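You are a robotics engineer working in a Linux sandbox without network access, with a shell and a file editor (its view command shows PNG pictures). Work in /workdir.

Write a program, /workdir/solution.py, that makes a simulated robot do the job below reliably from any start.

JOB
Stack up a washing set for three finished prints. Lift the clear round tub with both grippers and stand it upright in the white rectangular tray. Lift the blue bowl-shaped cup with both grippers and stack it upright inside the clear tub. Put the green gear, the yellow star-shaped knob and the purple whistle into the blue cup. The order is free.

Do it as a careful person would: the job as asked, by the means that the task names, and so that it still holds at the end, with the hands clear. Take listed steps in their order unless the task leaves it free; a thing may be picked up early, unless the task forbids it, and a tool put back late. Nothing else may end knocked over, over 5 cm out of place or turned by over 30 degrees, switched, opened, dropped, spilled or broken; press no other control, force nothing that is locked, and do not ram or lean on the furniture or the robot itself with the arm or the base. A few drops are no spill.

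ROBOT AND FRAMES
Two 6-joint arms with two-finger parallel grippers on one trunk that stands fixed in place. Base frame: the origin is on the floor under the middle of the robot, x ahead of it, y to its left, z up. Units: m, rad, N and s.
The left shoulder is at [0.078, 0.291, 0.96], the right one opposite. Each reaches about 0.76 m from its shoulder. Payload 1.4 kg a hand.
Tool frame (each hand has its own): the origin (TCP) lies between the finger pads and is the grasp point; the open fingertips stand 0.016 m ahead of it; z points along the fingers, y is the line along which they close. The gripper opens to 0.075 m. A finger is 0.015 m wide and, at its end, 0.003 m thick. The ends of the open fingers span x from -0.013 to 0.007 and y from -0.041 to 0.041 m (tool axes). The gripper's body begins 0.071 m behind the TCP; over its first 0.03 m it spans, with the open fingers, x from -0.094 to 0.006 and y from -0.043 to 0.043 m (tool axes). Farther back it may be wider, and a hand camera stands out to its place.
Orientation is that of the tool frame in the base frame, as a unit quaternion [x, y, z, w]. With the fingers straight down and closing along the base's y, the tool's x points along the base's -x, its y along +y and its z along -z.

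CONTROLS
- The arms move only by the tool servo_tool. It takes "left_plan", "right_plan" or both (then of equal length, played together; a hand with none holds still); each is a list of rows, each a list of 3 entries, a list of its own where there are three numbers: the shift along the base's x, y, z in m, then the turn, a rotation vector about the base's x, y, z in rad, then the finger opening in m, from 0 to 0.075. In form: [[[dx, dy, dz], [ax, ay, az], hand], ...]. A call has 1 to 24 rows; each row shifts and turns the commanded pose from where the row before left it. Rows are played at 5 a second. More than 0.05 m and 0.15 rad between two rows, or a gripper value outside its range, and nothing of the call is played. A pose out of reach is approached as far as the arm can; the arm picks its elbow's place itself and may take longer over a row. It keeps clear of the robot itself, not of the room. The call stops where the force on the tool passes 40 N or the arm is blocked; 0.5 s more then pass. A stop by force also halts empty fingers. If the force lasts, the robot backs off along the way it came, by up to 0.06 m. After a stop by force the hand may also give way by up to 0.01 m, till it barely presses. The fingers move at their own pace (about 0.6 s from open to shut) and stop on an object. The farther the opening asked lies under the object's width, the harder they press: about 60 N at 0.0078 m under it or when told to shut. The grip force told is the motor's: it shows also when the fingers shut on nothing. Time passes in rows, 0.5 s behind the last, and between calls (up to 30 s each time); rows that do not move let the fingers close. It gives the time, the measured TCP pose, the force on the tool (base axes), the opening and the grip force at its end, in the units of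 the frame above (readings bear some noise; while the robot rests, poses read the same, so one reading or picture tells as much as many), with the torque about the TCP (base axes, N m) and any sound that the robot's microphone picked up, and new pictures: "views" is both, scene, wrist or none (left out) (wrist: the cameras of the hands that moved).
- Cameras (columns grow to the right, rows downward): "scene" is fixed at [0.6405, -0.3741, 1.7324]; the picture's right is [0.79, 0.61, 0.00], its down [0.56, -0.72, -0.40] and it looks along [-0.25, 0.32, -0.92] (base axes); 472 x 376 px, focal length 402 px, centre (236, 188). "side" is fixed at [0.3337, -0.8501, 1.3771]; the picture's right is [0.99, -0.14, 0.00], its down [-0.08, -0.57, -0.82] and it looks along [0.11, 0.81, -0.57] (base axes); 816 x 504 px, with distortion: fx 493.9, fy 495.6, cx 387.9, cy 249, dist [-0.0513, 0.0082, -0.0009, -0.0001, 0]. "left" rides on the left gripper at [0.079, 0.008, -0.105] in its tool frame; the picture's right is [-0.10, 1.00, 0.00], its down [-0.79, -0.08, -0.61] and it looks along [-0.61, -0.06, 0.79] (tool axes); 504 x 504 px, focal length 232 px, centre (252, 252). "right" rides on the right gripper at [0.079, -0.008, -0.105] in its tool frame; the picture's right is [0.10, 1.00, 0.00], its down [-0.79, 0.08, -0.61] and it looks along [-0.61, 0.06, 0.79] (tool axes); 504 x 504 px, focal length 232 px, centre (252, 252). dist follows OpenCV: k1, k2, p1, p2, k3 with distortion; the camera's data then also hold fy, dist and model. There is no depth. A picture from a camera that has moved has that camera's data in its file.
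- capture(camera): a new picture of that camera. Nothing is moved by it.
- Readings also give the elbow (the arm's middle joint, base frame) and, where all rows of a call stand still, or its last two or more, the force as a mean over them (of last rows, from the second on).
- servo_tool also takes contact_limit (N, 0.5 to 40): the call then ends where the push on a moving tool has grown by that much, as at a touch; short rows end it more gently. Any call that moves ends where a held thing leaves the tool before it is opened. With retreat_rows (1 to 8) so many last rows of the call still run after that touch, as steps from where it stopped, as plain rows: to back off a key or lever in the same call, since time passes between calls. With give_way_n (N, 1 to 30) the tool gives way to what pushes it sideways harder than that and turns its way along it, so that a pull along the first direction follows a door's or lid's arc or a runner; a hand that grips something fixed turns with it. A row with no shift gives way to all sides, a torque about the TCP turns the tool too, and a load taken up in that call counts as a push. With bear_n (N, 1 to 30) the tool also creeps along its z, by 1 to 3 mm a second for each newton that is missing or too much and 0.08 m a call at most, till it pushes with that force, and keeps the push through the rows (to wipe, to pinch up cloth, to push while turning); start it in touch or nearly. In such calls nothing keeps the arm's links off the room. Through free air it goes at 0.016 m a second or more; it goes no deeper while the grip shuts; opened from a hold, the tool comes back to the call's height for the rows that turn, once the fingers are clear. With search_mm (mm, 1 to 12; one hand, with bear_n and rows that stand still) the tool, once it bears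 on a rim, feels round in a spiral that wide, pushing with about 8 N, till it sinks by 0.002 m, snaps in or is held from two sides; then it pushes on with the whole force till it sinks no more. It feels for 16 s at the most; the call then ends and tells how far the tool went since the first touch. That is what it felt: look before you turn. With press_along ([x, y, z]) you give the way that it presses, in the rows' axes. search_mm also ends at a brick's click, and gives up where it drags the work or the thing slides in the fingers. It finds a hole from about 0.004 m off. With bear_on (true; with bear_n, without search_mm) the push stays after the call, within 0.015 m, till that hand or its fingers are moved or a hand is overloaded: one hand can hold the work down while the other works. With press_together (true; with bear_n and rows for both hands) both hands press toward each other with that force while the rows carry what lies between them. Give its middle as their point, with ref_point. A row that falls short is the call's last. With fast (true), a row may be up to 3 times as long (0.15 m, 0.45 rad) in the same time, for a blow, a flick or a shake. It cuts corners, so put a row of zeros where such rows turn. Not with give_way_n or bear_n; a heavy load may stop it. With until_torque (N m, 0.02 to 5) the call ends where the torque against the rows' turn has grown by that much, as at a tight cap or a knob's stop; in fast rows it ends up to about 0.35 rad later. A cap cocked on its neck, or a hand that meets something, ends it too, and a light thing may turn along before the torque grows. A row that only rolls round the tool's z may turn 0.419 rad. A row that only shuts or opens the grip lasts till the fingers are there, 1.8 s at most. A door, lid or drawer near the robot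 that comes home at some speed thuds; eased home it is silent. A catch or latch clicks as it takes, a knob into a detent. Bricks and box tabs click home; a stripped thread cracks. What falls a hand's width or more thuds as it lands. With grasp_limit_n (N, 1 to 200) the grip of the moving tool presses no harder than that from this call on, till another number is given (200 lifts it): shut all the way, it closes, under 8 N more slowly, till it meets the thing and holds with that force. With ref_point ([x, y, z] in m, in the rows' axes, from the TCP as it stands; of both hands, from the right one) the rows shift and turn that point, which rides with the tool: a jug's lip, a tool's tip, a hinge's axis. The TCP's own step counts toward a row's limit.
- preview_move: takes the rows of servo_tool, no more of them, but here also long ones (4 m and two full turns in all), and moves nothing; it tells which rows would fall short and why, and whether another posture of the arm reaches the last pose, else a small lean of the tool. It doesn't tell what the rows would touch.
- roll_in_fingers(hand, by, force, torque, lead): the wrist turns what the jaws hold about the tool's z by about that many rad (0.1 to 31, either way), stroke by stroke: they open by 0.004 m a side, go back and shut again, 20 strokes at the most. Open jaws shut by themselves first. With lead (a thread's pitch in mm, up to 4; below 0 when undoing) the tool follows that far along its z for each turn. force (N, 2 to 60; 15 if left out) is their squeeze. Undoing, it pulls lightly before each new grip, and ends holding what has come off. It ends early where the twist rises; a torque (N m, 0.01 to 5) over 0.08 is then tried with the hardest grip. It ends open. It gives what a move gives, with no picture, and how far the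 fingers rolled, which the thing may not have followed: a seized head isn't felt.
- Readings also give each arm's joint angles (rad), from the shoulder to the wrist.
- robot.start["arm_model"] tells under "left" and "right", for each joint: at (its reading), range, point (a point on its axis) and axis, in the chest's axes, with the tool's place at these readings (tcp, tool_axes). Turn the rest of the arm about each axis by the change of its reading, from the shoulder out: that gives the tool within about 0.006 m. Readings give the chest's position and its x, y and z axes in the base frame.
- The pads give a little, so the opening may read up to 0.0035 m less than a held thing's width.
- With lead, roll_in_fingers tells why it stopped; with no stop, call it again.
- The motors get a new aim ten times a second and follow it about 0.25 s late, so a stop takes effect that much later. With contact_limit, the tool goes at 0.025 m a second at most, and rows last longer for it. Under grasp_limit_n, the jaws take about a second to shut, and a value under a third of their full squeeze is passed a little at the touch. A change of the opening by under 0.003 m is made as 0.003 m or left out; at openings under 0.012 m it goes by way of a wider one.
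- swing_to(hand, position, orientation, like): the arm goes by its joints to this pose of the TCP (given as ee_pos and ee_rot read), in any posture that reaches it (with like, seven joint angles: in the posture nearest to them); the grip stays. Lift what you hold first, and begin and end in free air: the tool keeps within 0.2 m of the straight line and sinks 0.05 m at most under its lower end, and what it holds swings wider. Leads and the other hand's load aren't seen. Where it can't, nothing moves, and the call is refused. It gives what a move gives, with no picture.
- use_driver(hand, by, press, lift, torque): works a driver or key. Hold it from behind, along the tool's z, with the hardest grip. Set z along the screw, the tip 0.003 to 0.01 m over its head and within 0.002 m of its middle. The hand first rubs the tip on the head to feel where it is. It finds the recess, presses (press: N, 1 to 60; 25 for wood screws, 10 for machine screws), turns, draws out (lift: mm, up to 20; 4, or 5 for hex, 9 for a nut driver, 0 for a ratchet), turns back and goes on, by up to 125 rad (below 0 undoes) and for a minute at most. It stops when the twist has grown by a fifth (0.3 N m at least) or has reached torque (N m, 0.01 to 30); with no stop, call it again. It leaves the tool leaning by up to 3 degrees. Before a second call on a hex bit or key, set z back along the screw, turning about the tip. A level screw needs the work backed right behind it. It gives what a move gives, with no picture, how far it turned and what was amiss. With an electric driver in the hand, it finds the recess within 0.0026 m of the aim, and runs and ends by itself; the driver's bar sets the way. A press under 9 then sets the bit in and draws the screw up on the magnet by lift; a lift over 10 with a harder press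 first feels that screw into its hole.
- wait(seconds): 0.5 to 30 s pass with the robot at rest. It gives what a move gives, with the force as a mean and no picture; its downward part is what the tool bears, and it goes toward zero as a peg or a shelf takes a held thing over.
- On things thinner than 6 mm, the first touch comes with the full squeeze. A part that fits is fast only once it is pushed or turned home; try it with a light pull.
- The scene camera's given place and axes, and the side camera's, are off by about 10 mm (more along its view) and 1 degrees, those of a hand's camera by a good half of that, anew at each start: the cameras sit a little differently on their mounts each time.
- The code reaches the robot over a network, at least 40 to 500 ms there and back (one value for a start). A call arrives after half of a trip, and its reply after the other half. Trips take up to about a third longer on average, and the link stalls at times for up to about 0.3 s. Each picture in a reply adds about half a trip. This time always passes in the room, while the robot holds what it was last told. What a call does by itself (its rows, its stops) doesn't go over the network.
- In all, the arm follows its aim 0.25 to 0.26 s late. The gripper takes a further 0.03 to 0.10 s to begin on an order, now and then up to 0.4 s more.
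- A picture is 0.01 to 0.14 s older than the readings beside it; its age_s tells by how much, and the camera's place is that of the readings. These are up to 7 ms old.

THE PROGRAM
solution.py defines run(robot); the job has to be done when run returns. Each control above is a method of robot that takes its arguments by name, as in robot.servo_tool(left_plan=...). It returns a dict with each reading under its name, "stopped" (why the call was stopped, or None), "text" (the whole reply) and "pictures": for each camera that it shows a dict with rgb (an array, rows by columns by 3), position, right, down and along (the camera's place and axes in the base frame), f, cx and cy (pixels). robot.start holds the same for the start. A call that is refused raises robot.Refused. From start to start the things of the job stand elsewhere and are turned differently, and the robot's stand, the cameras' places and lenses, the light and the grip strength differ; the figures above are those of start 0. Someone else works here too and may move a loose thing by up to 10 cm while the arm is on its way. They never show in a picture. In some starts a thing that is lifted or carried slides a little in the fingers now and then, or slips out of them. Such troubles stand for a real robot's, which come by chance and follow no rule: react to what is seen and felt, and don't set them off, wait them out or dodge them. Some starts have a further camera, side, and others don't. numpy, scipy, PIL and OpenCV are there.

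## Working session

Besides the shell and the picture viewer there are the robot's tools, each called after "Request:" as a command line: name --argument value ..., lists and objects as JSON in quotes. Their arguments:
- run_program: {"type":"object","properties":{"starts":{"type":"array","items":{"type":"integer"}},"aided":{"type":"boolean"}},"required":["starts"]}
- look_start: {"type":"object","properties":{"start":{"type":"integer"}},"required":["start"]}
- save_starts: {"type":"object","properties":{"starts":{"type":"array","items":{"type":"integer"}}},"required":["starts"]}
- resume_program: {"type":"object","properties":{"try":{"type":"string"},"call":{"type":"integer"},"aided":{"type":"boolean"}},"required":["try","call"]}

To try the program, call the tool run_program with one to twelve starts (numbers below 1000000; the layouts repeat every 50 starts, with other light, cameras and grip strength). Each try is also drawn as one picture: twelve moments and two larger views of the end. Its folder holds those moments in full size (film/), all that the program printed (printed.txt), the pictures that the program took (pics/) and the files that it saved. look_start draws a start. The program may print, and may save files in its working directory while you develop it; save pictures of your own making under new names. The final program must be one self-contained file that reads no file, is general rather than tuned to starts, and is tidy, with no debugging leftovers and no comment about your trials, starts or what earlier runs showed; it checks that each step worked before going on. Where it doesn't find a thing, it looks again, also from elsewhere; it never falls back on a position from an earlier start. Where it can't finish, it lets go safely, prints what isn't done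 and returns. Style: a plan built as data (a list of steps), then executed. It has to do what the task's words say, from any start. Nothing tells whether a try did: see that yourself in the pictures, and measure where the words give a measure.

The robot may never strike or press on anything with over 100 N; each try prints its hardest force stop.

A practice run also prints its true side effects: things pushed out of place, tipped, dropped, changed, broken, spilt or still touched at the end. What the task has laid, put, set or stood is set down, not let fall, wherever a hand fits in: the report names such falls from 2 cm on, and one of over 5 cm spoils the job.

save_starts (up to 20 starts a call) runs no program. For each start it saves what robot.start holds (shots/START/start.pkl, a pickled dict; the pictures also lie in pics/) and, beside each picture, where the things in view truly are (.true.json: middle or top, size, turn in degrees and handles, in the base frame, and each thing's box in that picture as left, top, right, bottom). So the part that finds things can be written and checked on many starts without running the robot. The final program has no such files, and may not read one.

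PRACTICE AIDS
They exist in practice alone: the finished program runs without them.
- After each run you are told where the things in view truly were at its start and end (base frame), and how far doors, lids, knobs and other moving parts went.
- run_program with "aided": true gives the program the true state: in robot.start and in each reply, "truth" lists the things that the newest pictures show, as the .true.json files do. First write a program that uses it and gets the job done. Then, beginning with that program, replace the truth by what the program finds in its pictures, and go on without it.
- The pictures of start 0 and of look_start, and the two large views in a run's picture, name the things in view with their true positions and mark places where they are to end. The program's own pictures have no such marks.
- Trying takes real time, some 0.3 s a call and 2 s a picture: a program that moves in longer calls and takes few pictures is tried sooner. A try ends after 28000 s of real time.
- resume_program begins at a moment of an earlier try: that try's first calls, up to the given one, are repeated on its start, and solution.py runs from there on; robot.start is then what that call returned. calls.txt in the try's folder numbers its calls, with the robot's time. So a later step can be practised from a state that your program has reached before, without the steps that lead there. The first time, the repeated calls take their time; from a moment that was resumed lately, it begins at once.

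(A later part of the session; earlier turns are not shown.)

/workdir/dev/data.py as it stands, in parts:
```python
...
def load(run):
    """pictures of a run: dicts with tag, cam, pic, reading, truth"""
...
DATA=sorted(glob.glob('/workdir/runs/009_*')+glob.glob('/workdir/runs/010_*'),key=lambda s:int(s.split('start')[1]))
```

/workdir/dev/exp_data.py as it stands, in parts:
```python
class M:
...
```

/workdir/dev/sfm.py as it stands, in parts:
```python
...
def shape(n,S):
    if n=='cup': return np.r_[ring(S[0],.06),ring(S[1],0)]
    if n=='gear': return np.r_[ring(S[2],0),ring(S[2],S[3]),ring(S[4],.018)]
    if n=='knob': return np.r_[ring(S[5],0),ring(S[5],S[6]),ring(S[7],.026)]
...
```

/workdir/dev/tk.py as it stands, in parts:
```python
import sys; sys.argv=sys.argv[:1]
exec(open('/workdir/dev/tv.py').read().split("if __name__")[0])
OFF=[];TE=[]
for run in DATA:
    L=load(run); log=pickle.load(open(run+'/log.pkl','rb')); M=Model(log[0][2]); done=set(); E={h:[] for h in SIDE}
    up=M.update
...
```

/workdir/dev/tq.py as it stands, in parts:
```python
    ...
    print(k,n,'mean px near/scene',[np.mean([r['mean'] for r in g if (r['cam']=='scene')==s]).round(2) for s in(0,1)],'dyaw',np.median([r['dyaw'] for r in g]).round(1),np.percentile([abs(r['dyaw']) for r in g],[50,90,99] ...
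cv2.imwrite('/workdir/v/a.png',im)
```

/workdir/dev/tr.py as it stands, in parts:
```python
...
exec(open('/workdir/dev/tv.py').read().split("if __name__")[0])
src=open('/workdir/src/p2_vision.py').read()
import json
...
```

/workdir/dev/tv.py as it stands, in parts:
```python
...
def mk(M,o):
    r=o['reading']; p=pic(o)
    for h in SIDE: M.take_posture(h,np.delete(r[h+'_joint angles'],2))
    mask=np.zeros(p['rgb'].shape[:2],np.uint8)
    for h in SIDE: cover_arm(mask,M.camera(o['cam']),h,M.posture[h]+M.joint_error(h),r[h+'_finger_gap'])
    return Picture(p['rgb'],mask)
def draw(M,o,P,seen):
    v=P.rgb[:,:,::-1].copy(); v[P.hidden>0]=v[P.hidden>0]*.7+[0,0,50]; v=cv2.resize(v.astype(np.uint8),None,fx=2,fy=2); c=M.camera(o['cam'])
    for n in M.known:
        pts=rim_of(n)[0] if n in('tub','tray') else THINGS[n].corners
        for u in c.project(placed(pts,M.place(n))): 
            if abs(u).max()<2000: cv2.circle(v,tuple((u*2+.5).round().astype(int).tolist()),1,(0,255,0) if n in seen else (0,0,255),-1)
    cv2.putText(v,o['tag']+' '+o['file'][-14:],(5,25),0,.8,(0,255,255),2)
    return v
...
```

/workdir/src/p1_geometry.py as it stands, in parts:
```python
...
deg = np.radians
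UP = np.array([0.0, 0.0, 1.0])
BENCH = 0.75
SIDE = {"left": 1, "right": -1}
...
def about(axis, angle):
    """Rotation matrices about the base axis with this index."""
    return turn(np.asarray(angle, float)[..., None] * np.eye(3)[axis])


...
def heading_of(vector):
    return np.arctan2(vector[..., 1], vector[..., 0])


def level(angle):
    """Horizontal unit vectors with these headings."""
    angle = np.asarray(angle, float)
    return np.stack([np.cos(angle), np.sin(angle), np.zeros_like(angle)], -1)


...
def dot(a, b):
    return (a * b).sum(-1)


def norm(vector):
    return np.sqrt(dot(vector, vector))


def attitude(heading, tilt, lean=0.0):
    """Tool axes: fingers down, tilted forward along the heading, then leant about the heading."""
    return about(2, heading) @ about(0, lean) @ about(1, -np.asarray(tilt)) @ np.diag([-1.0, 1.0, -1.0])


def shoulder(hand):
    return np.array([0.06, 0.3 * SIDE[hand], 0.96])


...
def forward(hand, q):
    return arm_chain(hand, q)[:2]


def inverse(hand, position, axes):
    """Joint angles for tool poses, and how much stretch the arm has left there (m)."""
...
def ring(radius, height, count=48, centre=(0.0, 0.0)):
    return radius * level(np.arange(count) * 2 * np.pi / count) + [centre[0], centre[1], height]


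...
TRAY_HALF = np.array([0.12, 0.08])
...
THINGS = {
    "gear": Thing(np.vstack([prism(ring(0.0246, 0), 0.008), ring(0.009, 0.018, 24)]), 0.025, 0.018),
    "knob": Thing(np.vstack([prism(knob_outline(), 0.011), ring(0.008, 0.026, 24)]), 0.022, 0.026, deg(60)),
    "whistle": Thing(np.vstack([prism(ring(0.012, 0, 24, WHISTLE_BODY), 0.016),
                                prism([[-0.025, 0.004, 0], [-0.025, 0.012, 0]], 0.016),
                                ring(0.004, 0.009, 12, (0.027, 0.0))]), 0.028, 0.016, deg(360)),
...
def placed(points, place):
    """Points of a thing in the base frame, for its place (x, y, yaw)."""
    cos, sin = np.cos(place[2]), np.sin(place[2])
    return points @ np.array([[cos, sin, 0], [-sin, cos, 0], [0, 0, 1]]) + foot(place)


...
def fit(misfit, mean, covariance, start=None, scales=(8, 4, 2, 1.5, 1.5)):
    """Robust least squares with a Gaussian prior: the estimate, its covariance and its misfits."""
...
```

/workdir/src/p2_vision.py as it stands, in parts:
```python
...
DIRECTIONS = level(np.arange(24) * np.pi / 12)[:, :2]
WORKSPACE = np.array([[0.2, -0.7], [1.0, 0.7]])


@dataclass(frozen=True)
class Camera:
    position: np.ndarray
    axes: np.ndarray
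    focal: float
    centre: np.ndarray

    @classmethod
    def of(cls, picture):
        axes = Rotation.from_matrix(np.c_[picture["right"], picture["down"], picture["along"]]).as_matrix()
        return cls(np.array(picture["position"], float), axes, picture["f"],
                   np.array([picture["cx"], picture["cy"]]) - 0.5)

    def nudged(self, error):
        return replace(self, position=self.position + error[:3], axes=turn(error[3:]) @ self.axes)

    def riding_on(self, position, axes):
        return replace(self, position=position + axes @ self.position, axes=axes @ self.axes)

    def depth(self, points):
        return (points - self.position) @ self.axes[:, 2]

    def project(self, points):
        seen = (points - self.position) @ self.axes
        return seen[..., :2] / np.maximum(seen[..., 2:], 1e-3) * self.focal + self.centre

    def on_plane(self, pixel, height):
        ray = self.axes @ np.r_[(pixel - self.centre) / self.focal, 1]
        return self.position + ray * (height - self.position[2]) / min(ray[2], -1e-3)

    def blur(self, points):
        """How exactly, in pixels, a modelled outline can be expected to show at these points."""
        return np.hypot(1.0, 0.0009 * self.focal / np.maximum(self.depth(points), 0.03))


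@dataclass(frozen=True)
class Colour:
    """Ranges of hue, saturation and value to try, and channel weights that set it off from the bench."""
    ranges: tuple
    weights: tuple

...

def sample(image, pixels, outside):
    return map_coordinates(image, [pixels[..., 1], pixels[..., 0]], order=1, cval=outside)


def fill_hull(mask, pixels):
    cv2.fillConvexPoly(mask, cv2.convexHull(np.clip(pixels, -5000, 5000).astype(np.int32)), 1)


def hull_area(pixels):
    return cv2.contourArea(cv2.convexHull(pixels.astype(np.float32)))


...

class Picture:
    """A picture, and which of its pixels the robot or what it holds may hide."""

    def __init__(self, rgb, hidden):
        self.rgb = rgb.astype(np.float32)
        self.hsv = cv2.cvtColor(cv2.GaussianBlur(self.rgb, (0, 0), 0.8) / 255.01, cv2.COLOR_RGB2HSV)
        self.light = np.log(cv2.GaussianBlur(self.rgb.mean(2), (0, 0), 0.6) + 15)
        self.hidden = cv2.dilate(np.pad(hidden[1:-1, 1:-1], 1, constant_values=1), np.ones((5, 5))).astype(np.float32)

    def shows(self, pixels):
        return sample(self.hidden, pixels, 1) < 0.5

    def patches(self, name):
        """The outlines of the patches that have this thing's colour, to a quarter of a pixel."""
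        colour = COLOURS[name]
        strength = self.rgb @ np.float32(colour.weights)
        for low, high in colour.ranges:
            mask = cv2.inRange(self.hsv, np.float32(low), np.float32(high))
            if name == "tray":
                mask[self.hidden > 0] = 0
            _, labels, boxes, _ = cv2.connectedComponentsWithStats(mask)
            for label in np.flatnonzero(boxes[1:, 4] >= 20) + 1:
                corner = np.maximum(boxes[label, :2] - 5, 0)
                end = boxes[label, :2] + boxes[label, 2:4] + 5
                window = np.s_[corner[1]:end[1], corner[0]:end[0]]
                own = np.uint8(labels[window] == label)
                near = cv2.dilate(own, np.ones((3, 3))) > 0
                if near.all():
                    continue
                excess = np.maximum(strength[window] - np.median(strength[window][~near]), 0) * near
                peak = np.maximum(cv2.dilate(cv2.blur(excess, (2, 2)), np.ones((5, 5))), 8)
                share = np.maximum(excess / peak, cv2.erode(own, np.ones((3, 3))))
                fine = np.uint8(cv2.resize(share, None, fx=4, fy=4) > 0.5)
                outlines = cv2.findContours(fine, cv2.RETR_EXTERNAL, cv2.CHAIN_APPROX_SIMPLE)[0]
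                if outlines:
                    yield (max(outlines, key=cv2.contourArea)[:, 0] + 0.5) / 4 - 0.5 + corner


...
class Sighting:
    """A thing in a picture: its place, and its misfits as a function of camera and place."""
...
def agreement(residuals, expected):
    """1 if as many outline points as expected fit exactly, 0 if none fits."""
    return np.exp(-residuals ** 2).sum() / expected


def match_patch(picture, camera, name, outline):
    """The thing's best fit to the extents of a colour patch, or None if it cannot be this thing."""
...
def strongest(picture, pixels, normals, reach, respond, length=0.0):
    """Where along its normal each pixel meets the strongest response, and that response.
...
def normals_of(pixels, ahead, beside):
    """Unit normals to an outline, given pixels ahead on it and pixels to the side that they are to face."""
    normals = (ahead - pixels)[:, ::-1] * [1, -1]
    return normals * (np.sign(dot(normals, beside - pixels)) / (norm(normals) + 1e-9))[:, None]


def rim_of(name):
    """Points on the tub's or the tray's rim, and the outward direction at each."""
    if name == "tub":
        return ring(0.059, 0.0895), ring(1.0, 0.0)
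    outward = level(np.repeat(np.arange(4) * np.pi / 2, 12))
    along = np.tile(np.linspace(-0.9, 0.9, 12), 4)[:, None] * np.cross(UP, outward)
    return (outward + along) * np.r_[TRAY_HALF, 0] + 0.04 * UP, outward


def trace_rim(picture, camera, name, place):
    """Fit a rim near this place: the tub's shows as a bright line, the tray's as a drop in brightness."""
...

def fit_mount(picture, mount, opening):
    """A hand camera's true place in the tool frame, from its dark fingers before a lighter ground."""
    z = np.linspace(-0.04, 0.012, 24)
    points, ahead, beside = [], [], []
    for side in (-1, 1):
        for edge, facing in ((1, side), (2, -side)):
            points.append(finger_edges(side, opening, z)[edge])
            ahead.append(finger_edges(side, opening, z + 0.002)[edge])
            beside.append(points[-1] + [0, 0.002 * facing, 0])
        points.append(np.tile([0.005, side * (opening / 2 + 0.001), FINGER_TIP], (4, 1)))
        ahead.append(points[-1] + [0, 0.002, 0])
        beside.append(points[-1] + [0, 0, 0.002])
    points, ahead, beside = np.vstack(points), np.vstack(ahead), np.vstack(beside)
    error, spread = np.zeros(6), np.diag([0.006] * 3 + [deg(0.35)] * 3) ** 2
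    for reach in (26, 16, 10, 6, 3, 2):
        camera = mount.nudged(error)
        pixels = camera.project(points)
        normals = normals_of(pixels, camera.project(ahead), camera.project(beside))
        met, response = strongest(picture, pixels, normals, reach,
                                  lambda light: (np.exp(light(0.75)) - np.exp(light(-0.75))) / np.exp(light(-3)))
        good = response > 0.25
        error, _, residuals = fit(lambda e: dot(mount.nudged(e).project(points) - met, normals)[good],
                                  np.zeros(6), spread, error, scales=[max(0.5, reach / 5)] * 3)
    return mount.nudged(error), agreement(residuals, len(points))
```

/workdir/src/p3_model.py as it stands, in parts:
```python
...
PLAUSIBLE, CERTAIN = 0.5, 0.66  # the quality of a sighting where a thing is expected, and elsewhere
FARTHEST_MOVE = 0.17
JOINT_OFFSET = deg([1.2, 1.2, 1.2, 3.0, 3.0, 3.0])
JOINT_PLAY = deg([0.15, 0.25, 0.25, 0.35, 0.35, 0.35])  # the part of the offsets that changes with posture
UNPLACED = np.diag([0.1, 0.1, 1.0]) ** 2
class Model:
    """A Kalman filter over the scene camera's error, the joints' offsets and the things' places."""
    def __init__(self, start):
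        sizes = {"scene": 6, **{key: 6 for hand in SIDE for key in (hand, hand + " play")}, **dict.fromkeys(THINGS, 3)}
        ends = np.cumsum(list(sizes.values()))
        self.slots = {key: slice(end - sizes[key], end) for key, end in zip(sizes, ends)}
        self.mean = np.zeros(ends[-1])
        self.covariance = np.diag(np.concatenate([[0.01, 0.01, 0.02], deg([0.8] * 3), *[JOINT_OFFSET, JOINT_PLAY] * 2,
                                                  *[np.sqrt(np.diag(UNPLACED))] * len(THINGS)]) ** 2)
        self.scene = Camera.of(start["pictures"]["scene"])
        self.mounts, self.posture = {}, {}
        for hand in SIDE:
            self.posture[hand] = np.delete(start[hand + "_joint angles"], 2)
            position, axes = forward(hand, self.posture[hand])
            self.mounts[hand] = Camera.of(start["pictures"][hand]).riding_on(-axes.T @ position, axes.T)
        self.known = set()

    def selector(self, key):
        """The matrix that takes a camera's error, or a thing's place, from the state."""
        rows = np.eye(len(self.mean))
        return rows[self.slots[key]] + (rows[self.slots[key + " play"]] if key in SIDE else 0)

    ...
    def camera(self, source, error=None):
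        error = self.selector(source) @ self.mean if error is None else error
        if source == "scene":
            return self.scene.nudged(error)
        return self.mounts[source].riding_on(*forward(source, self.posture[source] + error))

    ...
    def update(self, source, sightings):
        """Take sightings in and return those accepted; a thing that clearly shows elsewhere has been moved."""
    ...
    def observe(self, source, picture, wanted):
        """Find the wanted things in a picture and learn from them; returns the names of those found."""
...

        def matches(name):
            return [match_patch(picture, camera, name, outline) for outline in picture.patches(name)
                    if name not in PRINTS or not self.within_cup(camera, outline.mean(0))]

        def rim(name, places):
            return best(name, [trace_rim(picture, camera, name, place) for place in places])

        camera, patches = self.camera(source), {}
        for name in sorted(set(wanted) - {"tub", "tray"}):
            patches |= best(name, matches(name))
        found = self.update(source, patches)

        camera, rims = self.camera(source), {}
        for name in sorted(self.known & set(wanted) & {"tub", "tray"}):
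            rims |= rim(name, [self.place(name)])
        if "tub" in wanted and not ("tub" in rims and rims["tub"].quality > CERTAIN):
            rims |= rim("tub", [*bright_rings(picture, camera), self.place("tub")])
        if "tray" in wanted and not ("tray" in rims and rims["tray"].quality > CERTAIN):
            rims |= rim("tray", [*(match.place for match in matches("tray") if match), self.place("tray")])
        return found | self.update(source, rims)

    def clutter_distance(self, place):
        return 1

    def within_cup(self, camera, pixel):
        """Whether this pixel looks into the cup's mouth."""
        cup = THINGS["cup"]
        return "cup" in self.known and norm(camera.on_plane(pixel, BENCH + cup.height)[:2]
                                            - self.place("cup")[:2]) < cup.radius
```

```bash
cd /workdir && cat >> dev/tk.py <<'EOF'
for nm,(p,th) in dict(home=([.3,.14,1.0],0),work=([.5,.1,.8],30),near=([.4,.2,.85],10),mid=([.45,.15,.9],20)).items():
    E=[]
    for k,of in enumerate(OFF):
        h=list(SIDE)[k%2]; P=np.array(p)*[1,SIDE[h],1]; q=inverse(h,P,attitude(heading_of(P-shoulder(h)),deg(th)))[0]
        E.append((forward(h,q+deg(of))[0]-forward(h,q)[0])*1000*[1,SIDE[h],1])
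    print(nm,np.mean(E,0),np.std(E,0))
EOF
python dev/tk.py | tail -4; cat > dev/tp.py <<'EOF'
import sys; A=sys.argv[1:]; sys.argv=sys.argv[:1]
exec(open('/workdir/dev/tv.py').read().split("if __name__")[0])
out=[]
for a in A:
    s,n=a.split(':'); run=[d for d in DATA if d.endswith('start'+s)][0]
    o=[o for o in load(run) if o['tag']=='park'][0]; M=Model(pickle.load(open(run+'/log.pkl','rb'))[0][2]); P=mk(M,o); c=M.camera('scene')
    v=cv2.resize(P.rgb[:,:,::-1].astype(np.uint8),None,fx=1.4,fy=1.4)
    for ol in P.patches(n):
        f=match_patch(P,c,n,ol)
        if hull_area(ol)>100: cv2.polylines(v,[(ol*1.4).astype(np.int32)],True,(0,0,255) if f else (255,0,0))
        if f: print(a,f.place*1000,round(f.quality,2),n=='tray' and (lambda r:r and round(r.quality,2))(trace_rim(P,c,n,f.place)))
    u=c.project(np.array(o['truth'][n]['centre'])).astype(int); print(P.hsv[u[1]-6:u[1]+7:3,u[0]-6:u[0]+7:3].mean((0,1))*[1,100,100])
    out.append(v)
cv2.imwrite('/workdir/v/a.png',np.hstack(out))
EOF
python dev/tp.py 3:tray 4:tray 12:gear
```

```text
home [-1.22  1.78 -1.15] [2.37 2.51 2.55]
work [-2.19  2.64 -2.23] [2.49 2.87 3.97]
near [-2.53  1.83 -1.45] [2.82 2.41 1.37]
mid [-2.    2.13 -1.99] [2.39 2.55 2.03]
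[222.4   0.1  99.9]
4:tray [ 484.4 -415.4  209.1] 0.9 0.59
4:tray [ 389.1   -3.  1168.8] 0.19 None
4:tray [ 484.8 -415.4  212.7] 0.9 0.59
4:tray [ 485.4 -416.   222.2] 0.86 0.59
[104.    3.4  99.8]
12:gear [948.8 -35.8 126.8] 0.16 False
[106.9  28.7  68.3]
```

View /workdir/v/a.png

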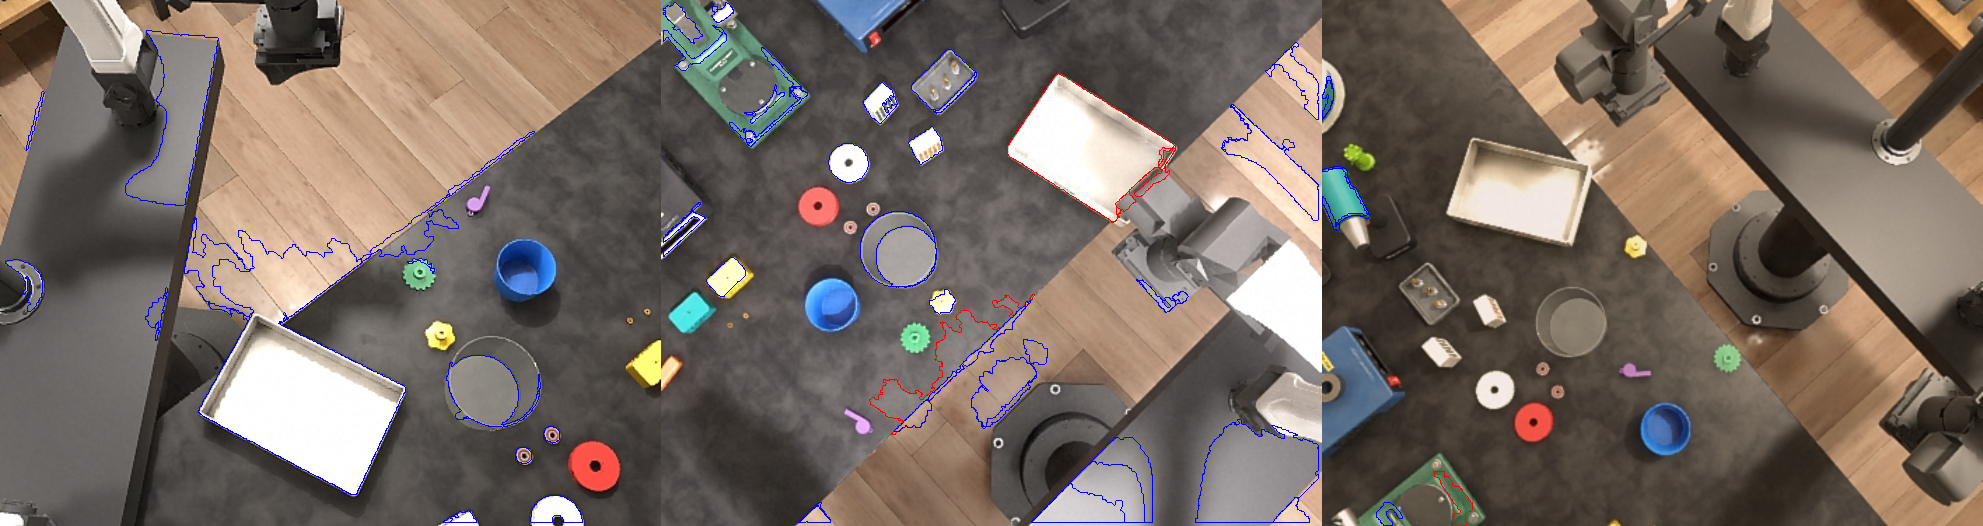

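```bash
cd /workdir && python - <<'EOF'
s=open('src/p2_vision.py').read()
a=s.index("@dataclass(frozen=True)\nclass Colour"); b=s.index("def sample(")
s=s[:a]+'''@dataclass(frozen=True)
class Colour:
    """A range of hues, the least saturations to try, and channel weights that set it off from the bench."""
    hues: tuple
    saturations: tuple
    weights: tuple


COLOURS = {
    "cup": Colour((195, 240), (0.22, 0.45), (-1, 0, 1)),
    "gear": Colour((105, 166), (0.15, 0.35), (-0.5, 1, -0.5)),
    "knob": Colour((38, 75), (0.1, 0.45), (0.5, 0.5, -0.6)),
    "whistle": Colour((255, 320), (0.15, 0.35), (0.5, -1, 0.5)),
}


'''+s[b:]
a=s.index("class Picture:"); b=s.index("            _, labels, boxes, _ =")
s=s[:a]+'''class Picture:
    """A white-balanced picture, and which of its pixels the robot or what it holds may hide."""

    def __init__(self, rgb, hidden):
        self.rgb = rgb.astype(np.float32)
        low, high = self.rgb.min(2), self.rgb.max(2)
        grey = self.rgb[(low > 0.72 * high) & (high > 25) & (high < 150)].sum(0) + 1
        gain = 1 + (grey.mean() / grey - 1) * np.clip((255 - high[..., None]) / 40, 0, 1)
        self.rgb *= gain
        self.hsv = cv2.cvtColor(cv2.GaussianBlur(self.rgb, (0, 0), 0.8) / 255, cv2.COLOR_RGB2HSV)
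        self.light = np.log(cv2.GaussianBlur(self.rgb.mean(2), (0, 0), 0.6) + 15)
        self.hidden = cv2.dilate(np.pad(hidden[1:-1, 1:-1], 1, constant_values=1), np.ones((5, 5))).astype(np.float32)

    def shows(self, pixels):
        return sample(self.hidden, pixels, 1) < 0.5

    def coloured(self, name, saturation):
        hue = self.hsv[..., 0]
        low, high = COLOURS[name].hues
        return np.uint8((hue > low) & (hue < high) & (self.hsv[..., 1] > saturation) & (self.hsv[..., 2] > 0.11))

    def patches(self, name):
        """The outlines of the patches that have this thing's colour, to a quarter of a pixel."""
        strength = self.rgb @ np.float32(COLOURS[name].weights)
        for saturation in COLOURS[name].saturations:
'''+s[b:].replace("connectedComponentsWithStats(mask)","connectedComponentsWithStats(self.coloured(name, saturation))")
a=s.index("def rim_of("); b=s.index("def fit_mount(")
s=s[:a]+'''@dataclass(frozen=True)
class Rim:
    """Points on a rim, the outward direction at each, and how it stands out across its width."""
    points: np.ndarray
    outward: np.ndarray
    respond: callable
    coarseness: float


def tray_rim():
    outward = level(np.repeat(np.arange(4) * np.pi / 2, 12))
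    along = np.tile(np.linspace(-0.9, 0.9, 12), 4)[:, None] * np.cross(UP, outward)
    return (outward + along) * np.r_[TRAY_HALF, 0] + 0.04 * UP, outward


def bright_line(light):
    return light(0) - np.maximum(light(1), light(-1) - 0.03)


def drop_in_light(light):
    return (light(-0.6) - light(0.6)) / 7


RIMS = {"tub": Rim(ring(0.059, 0.0895), ring(1.0, 0.0), bright_line, 1), "tray": Rim(*tray_rim(), drop_in_light, 2)}


def trace_rim(picture, camera, name, place):
    """Fit a rim near this place, or return None."""
    def misfit(lens, at):
        return (dot(lens.project(placed(rim.points, at)) - met, normals) / blur)[good]

    rim = RIMS[name]
    for slack in (0.008, 0.005, 0.003):
        points = placed(rim.points, place)
        pixels = camera.project(points)
        ahead, beside = (camera.project(placed(rim.points + 0.002 * way, place))
                         for way in (np.cross(UP, rim.outward), rim.outward))
        normals = normals_of(pixels, ahead, beside)
        scales = camera.focal / np.maximum(camera.depth(points), 0.06)
        width, scale = np.maximum(1.5, 0.0018 * scales), np.median(scales)
        met, response = strongest(picture, pixels, normals, 1 + slack * scale,
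                                  lambda light: rim.respond(lambda shift: light(shift * width)), 3 + 0.005 * scale)
        shown = picture.shows(pixels) & picture.shows(met)
        good, blur = shown & (response > 0.02), camera.blur(points) * rim.coarseness
        if good.sum() < 10:
            return None
        place, _, residuals = fit(lambda at: misfit(camera, at), place, np.diag([0.01, 0.01, 0.1]) ** 2,
                                  scales=(3, 2, 1.5))
    oversize = np.clip(np.median(residuals), -0.7, 0.7)
    return Sighting(place, misfit, agreement(1.4 * (residuals - oversize), max(shown.sum(), 24)))


def bench_grid(step, height):
    x, y = (np.arange(low, high, step) for low, high in WORKSPACE.T)
    return np.stack(np.broadcast_arrays(x[:, None], y, height), -1)


def likely_rims(picture, camera, name):
    """The few places anywhere on the bench where this rim shows best."""
    def at(offset):
        row, column = np.rint(offset[:2] / step).astype(int) + 45
        return light[row:row + grid.shape[0], column:column + grid.shape[1]]

    def score(yaw):
        points, outward = (vectors @ about(2, yaw).T for vectors in (rim.points, rim.outward))
        return sum(np.fmax(np.minimum(rim.respond(lambda shift: at(point + 2.5 * step * shift * way)), 0.08), 0)
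                   for point, way in zip(points, outward))

    rim = RIMS[name]
    step, yaws = 0.002 * rim.coarseness, np.arange(0, THINGS[name].period, deg(5))
    grid = bench_grid(step, BENCH + rim.points[0, 2])
    pixels = camera.project(grid)
    light = np.pad(np.where(picture.shows(pixels), sample(picture.light, pixels, 0), np.nan), 45,
                   constant_values=np.nan).astype(np.float32)
    scores = np.array([score(yaw) for yaw in yaws])
    best = scores.max(0)
    peaks = np.argwhere(best == cv2.dilate(best, np.ones((9, 9))))
    peaks = peaks[np.argsort(-best[tuple(peaks.T)])[:3]]
    return [np.r_[grid[row, column, :2], yaws[scores[:, row, column].argmax()]] for row, column in peaks]


def map_clutter(picture, camera, places):
    """For each cell of the bench, the distance to the nearest thing that has no part in the job."""
    edges = cv2.morphologyEx(picture.light, cv2.MORPH_GRADIENT, np.ones((3, 3))) > 0.33
    busy = np.uint8(edges | (picture.hsv[..., 1] > 0.25) | (picture.hidden > 0))
    ours = np.zeros_like(busy)
    for name, place in places.items():
        fill_hull(ours, camera.project(placed(THINGS[name].corners, place)))
    busy[cv2.dilate(ours, np.ones((9, 9))) > 0] = 0
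    pixels = camera.project(bench_grid(CLUTTER_CELL, BENCH + 0.01))
    cells = cv2.morphologyEx(np.uint8(sample(busy, pixels, 0)), cv2.MORPH_CLOSE, np.ones((3, 3)))
    cells[(sample(picture.hidden, pixels, 1) > 0) & (bench_grid(CLUTTER_CELL, 0)[..., 0] > 0.4)] = 0
    _, labels, boxes, _ = cv2.connectedComponentsWithStats(cells)
    clutter = (cells > 0) & (boxes[labels, 4] > 8) & ~np.isin(labels, labels[:25])
    return cv2.distanceTransform(np.uint8(~clutter), cv2.DIST_L2, 5) * CLUTTER_CELL


'''+s[b:]
s=s.replace("WORKSPACE = np.array([[0.2, -0.7], [1.0, 0.7]])\n","WORKSPACE = np.array([[0.2, -0.7], [1.0, 0.7]])\nCLUTTER_CELL = 0.004\n")
open('src/p2_vision.py','w').write(s)

s=open('src/p3_model.py').read()
s=s.replace("JOINT_OFFSET = deg([1.2, 1.2, 1.2, 3.0, 3.0, 3.0])","JOINT_OFFSET = deg([1.0, 2.0, 3.0, 3.0, 2.5, 3.0])").replace("deg([0.15, 0.25, 0.25, 0.35, 0.35, 0.35])","deg([0.1, 0.17, 0.17, 0.25, 0.25, 0.25])")
s=s.replace("[[0.01, 0.01, 0.02], deg([0.8] * 3)","[[0.01, 0.01, 0.014], deg([0.7] * 3)")
s=s.replace('''        self.known = set()
''','''            self.expect_true_fingertips(hand)
        self.known = set()
        self.clutter = np.ones(bench_grid(CLUTTER_CELL, 0).shape[:2])

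    def expect_true_fingertips(self, hand):
        """The offsets turn the hand by degrees, yet move its fingertips by millimetres only."""
        q = inverse(hand, np.array([0.42, 0.2 * SIDE[hand], 0.85]), attitude(0.0, deg(12)))[0]
        slopes = (forward(hand, q + 1e-5 * np.eye(6))[0] - forward(hand, q)[0]).T / 1e-5 @ self.selector(hand)
        shared = self.covariance @ slopes.T
        self.covariance -= shared @ np.linalg.solve(slopes @ shared + 0.0035 ** 2 * np.eye(3), shared.T)
''')
a=s.index("        def matches(name):"); b=s.index("    def within_cup(")
s=s[:a]+'''        def rim(name, places):
            return best(name, [trace_rim(picture, camera, name, place) for place in places])

        camera, patches = self.camera(source), {}
        for name in COLOURS:
            if name in wanted:
                patches |= best(name, [match_patch(picture, camera, name, outline) for outline in picture.patches(name)
                                       if name == "cup" or not self.within_cup(camera, outline.mean(0))])
        found = self.update(source, patches)

        camera, rims = self.camera(source), {}
        for name in RIMS:
            if name in wanted:
                expected = [self.place(name)] if name in self.known else []
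                rims |= rim(name, expected)
                if (source == "scene" or not expected) and not (name in rims and rims[name].quality > CERTAIN):
                    rims |= rim(name, expected + likely_rims(picture, camera, name))
        return found | self.update(source, rims)

    def clutter_distance(self, points):
        cells = np.clip(((points[..., :2] - WORKSPACE[0]) / CLUTTER_CELL).astype(int), 0,
                        np.array(self.clutter.shape) - 1)
        return self.clutter[cells[..., 0], cells[..., 1]]

'''+s[b:]
open('src/p3_model.py','w').write(s)
s=open('dev/tv.py').read()
s=s.replace("rim_of(n)[0]","RIMS[n].points")
open('dev/tv.py','w').write(s)
EOF
python dev/tv.py
cat > dev/tc.py <<'EOF'
import sys; sys.argv=sys.argv[:1]
exec(open('/workdir/dev/tv.py').read().split("if __name__")[0])
out=[]
for run in DATA:
    o=[o for o in load(run) if o['tag']=='park'][0]; M=Model(pickle.load(open(run+'/log.pkl','rb'))[0][2]); P=mk(M,o)
    M.observe('scene',P,THINGS); c=M.camera('scene')
    D=map_clutter(P,c,{n:M.place(n) for n in M.known})
    px=c.project(bench_grid(.004,.76)).astype(np.float32); v=cv2.remap(P.rgb,px[...,0],px[...,1],1)[:,:,::-1]; v[D==0]=v[D==0]*.5+[0,0,127]
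    out.append(cv2.resize(v[::-1,::-1],None,fx=1.4,fy=1.4))
cv2.imwrite('/workdir/v/a.png',np.vstack([np.hstack(out[i:i+4]) for i in(0,4,8)]))
EOF
python dev/tc.py
```

```text
_start0 2s lge3 lwh4 lcu3 ltu3 lkn4 rkn4 rtu3 rtr4 miss [('cup', 109)] moved []
_start1 1s lge7 lwh8 lkn7 rkn6 rtr6 miss [('park', {'knob'})] moved []
_start2 2s lge4 lwh2 lcu2 ltu2 lkn3 rkn2 rtr7 miss [] moved []
_start3 2s lge8 lwh7 lcu6 ltu8 lkn9 rkn8 rtu7 rtr6 miss [] moved []
_start4 3s lge4 lwh2 lcu4 lkn4 rkn2 rtu1 rcu2 rtr3 miss [('park', {'knob'}), ('tub', 64), ('park', {'knob'})] moved []
_start5 2s lge2 lwh5 lcu5 ltu6 lkn5 rkn4 rtu4 rtr2 miss [('park', {'knob'})] moved []
_start6 2s lge3 lwh4 lcu2 ltu4 lkn7 rkn4 rtr3 miss [('park', {'knob'})] moved []
_start7 2s lge4 lwh3 lcu7 lkn5 rkn6 rtr10 miss [('tub', 88)] moved [('tub', 90), ('tray', 96)]
_start9 2s lge3 lwh2 lcu2 lkn4 rkn2 rtu2 rtr5 miss [('tub', 59)] moved []
start12 2s lge3 lwh2 lcu4 lkn2 rkn2 rtu6 rcu5 rtr7 miss [('tub', 62)] moved [('tub', 93)]
start13 2s lge2 lwh2 lcu1 lkn4 rkn1 rtu2 rtr2 miss [('tub', 62)] moved []
start17 2s lge3 lwh4 lcu3 lkn3 rkn7 rtr5 miss [('tub', 67), ('tub', 101)] moved [][ WARN:0@3.559] global loadsave.cpp:1063 imwrite_ Unsupported depth image for selected encoder is fallbacked to CV_8U.
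```

View /workdir/v/a.png

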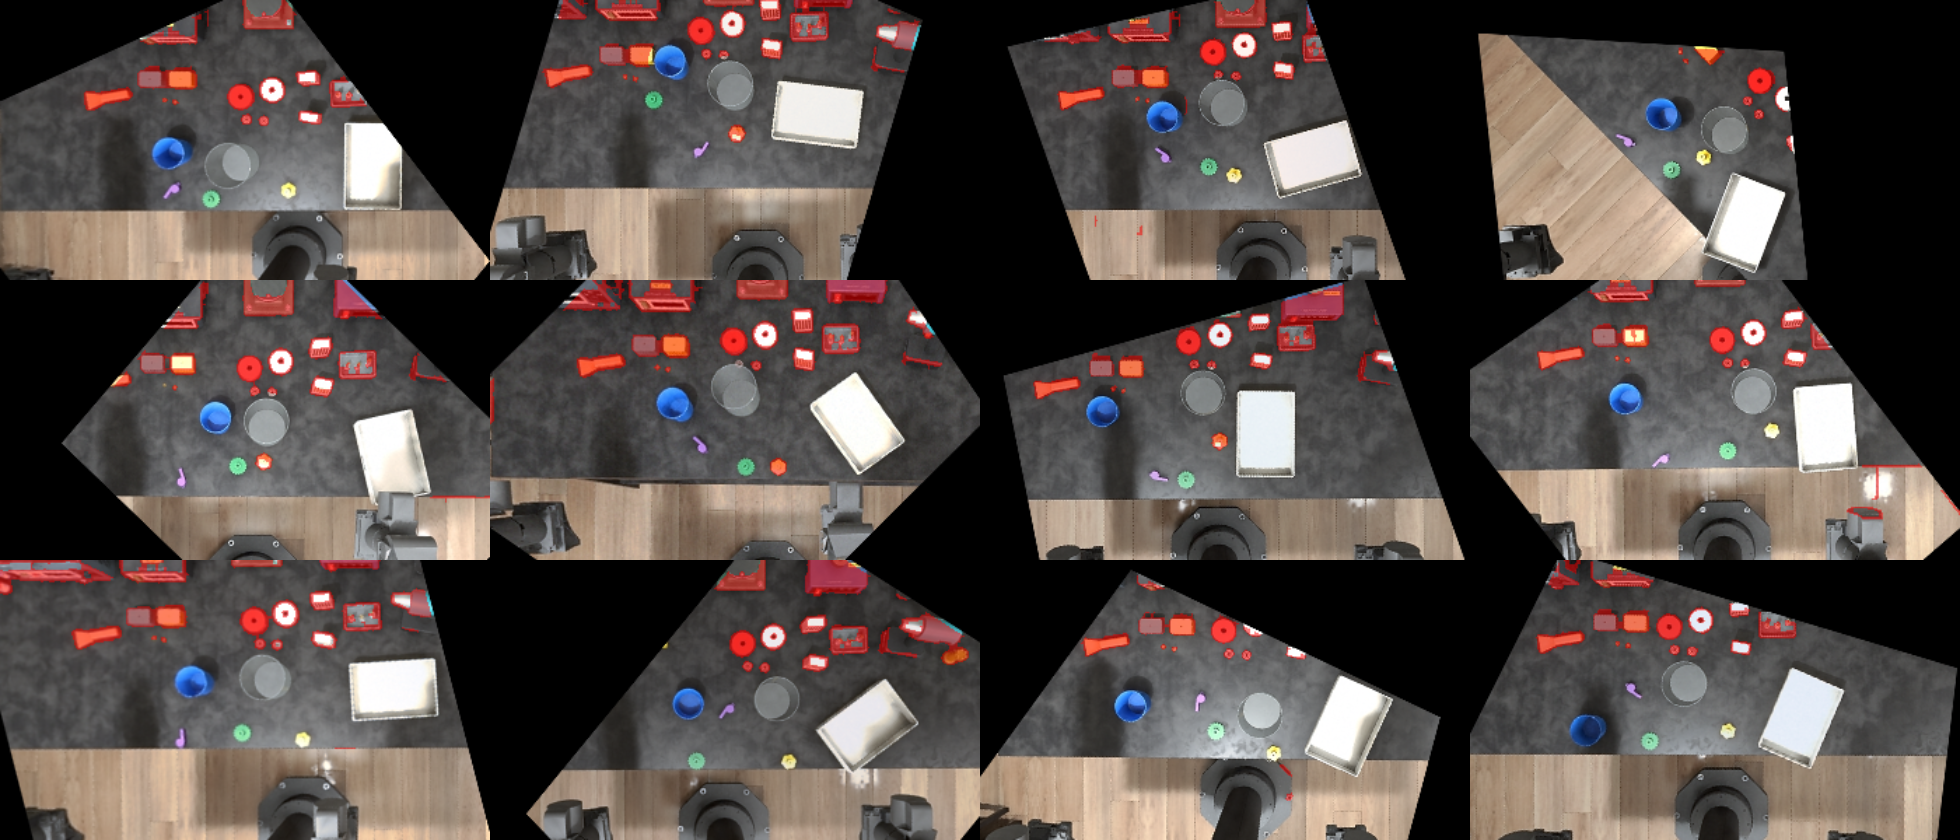

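```bash
cd /workdir && cat > dev/tp.py <<'EOF'
import sys; A=sys.argv[1:]; sys.argv=sys.argv[:1]
exec(open('/workdir/dev/tv.py').read().split("if __name__")[0])
out=[]
for a in A:
    s,n=a.split(':'); run=[d for d in DATA if d.endswith('start'+s)][0]
    o=[o for o in load(run) if o['tag']=='park'][0]; M=Model(pickle.load(open(run+'/log.pkl','rb'))[0][2]); P=mk(M,o); c=M.camera('scene')
    k=8; v=cv2.resize(np.clip(P.rgb[:,:,::-1],0,255).astype(np.uint8),None,fx=k,fy=k,interpolation=0); u=c.project(np.array(o['truth'][n]['centre'])).astype(int)
    for ol in P.patches(n):
        f=match_patch(P,c,n,ol)
        cv2.polylines(v,[((ol+.5)*k).astype(np.int32)],True,(0,0,255) if f else (255,0,0))
        if f and norm(ol.mean(0)-u)<30:
            print(a,f.place*1000,round(f.quality,2),f.misfit(c,f.place).mean().round(2))
            cv2.polylines(v,[cv2.convexHull(((c.project(placed(THINGS[n].corners,f.place))+.5)*k).astype(np.int32))],True,(0,255,0))
    out.append(v[(u[1]-25)*k:(u[1]+25)*k,(u[0]-25)*k:(u[0]+25)*k])
cv2.imwrite('/workdir/v/a.png',np.hstack(out))
EOF
python dev/tp.py 1:knob 4:knob 5:knob 6:knob 13:knob
```

```text
1:knob [621.  -11.1 398. ] 0.66 -0.64
4:knob [477.2 -56.2 692.5] 0.6 -0.7
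5:knob [ 468.6 -129.3  114.2] 0.54 -0.81
5:knob [ 477.9 -129.2  273.9] 0.12 2.03
6:knob [537.3  12.2 -61. ] 0.6 -0.71
6:knob [542.2   9.3 254.6] 0.16 2.19
13:knob [ 440.9 -150.   205. ] 0.88 0.09
```

View /workdir/v/a.png

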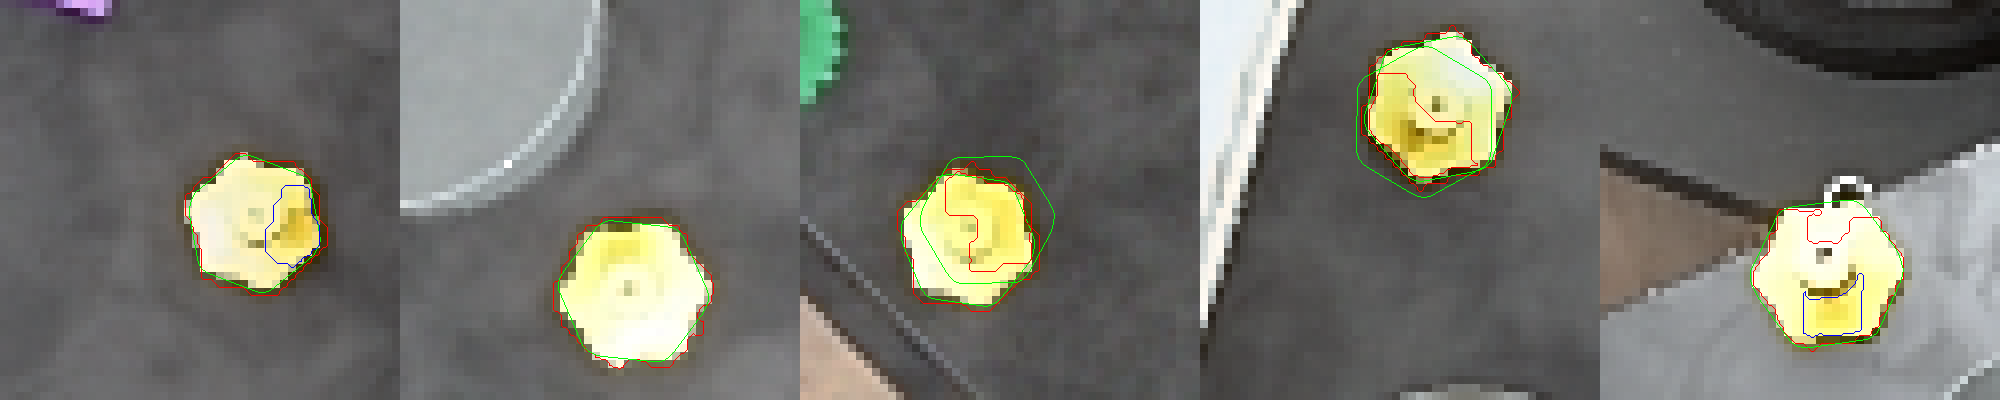

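```bash
cd /workdir && ls && wc -l src/* dev/* && cat src/p1_geometry.py
```

```text
crop.py
dev
mont.py
pics
runs
shots
solution.py
src
start0
tab.py
tile.py
v
    219 src/p1_geometry.py
    314 src/p2_vision.py
    147 src/p3_model.py
    121 src/p5_motion.py
      0 dev/__pycache__
     28 dev/an1.py
     46 dev/an2.py
     31 dev/an3.py
     10 dev/an4.py
     22 dev/data.py
     46 dev/exp_data.py
     15 dev/exp_fr.py
     40 dev/exp_two.py
     46 dev/fing.py
     57 dev/fing2.py
     45 dev/kin.py
     20 dev/rec.py
     22 dev/rect.py
     29 dev/see0.py
     85 dev/sfm.py
     20 dev/t1.py
     10 dev/tc.py
     34 dev/tk.py
     15 dev/tp.py
     39 dev/tq.py
     27 dev/tr.py
     45 dev/tv.py
     63 dev/xp.py
   1596 totalwc: dev/__pycache__: Is a directory
```

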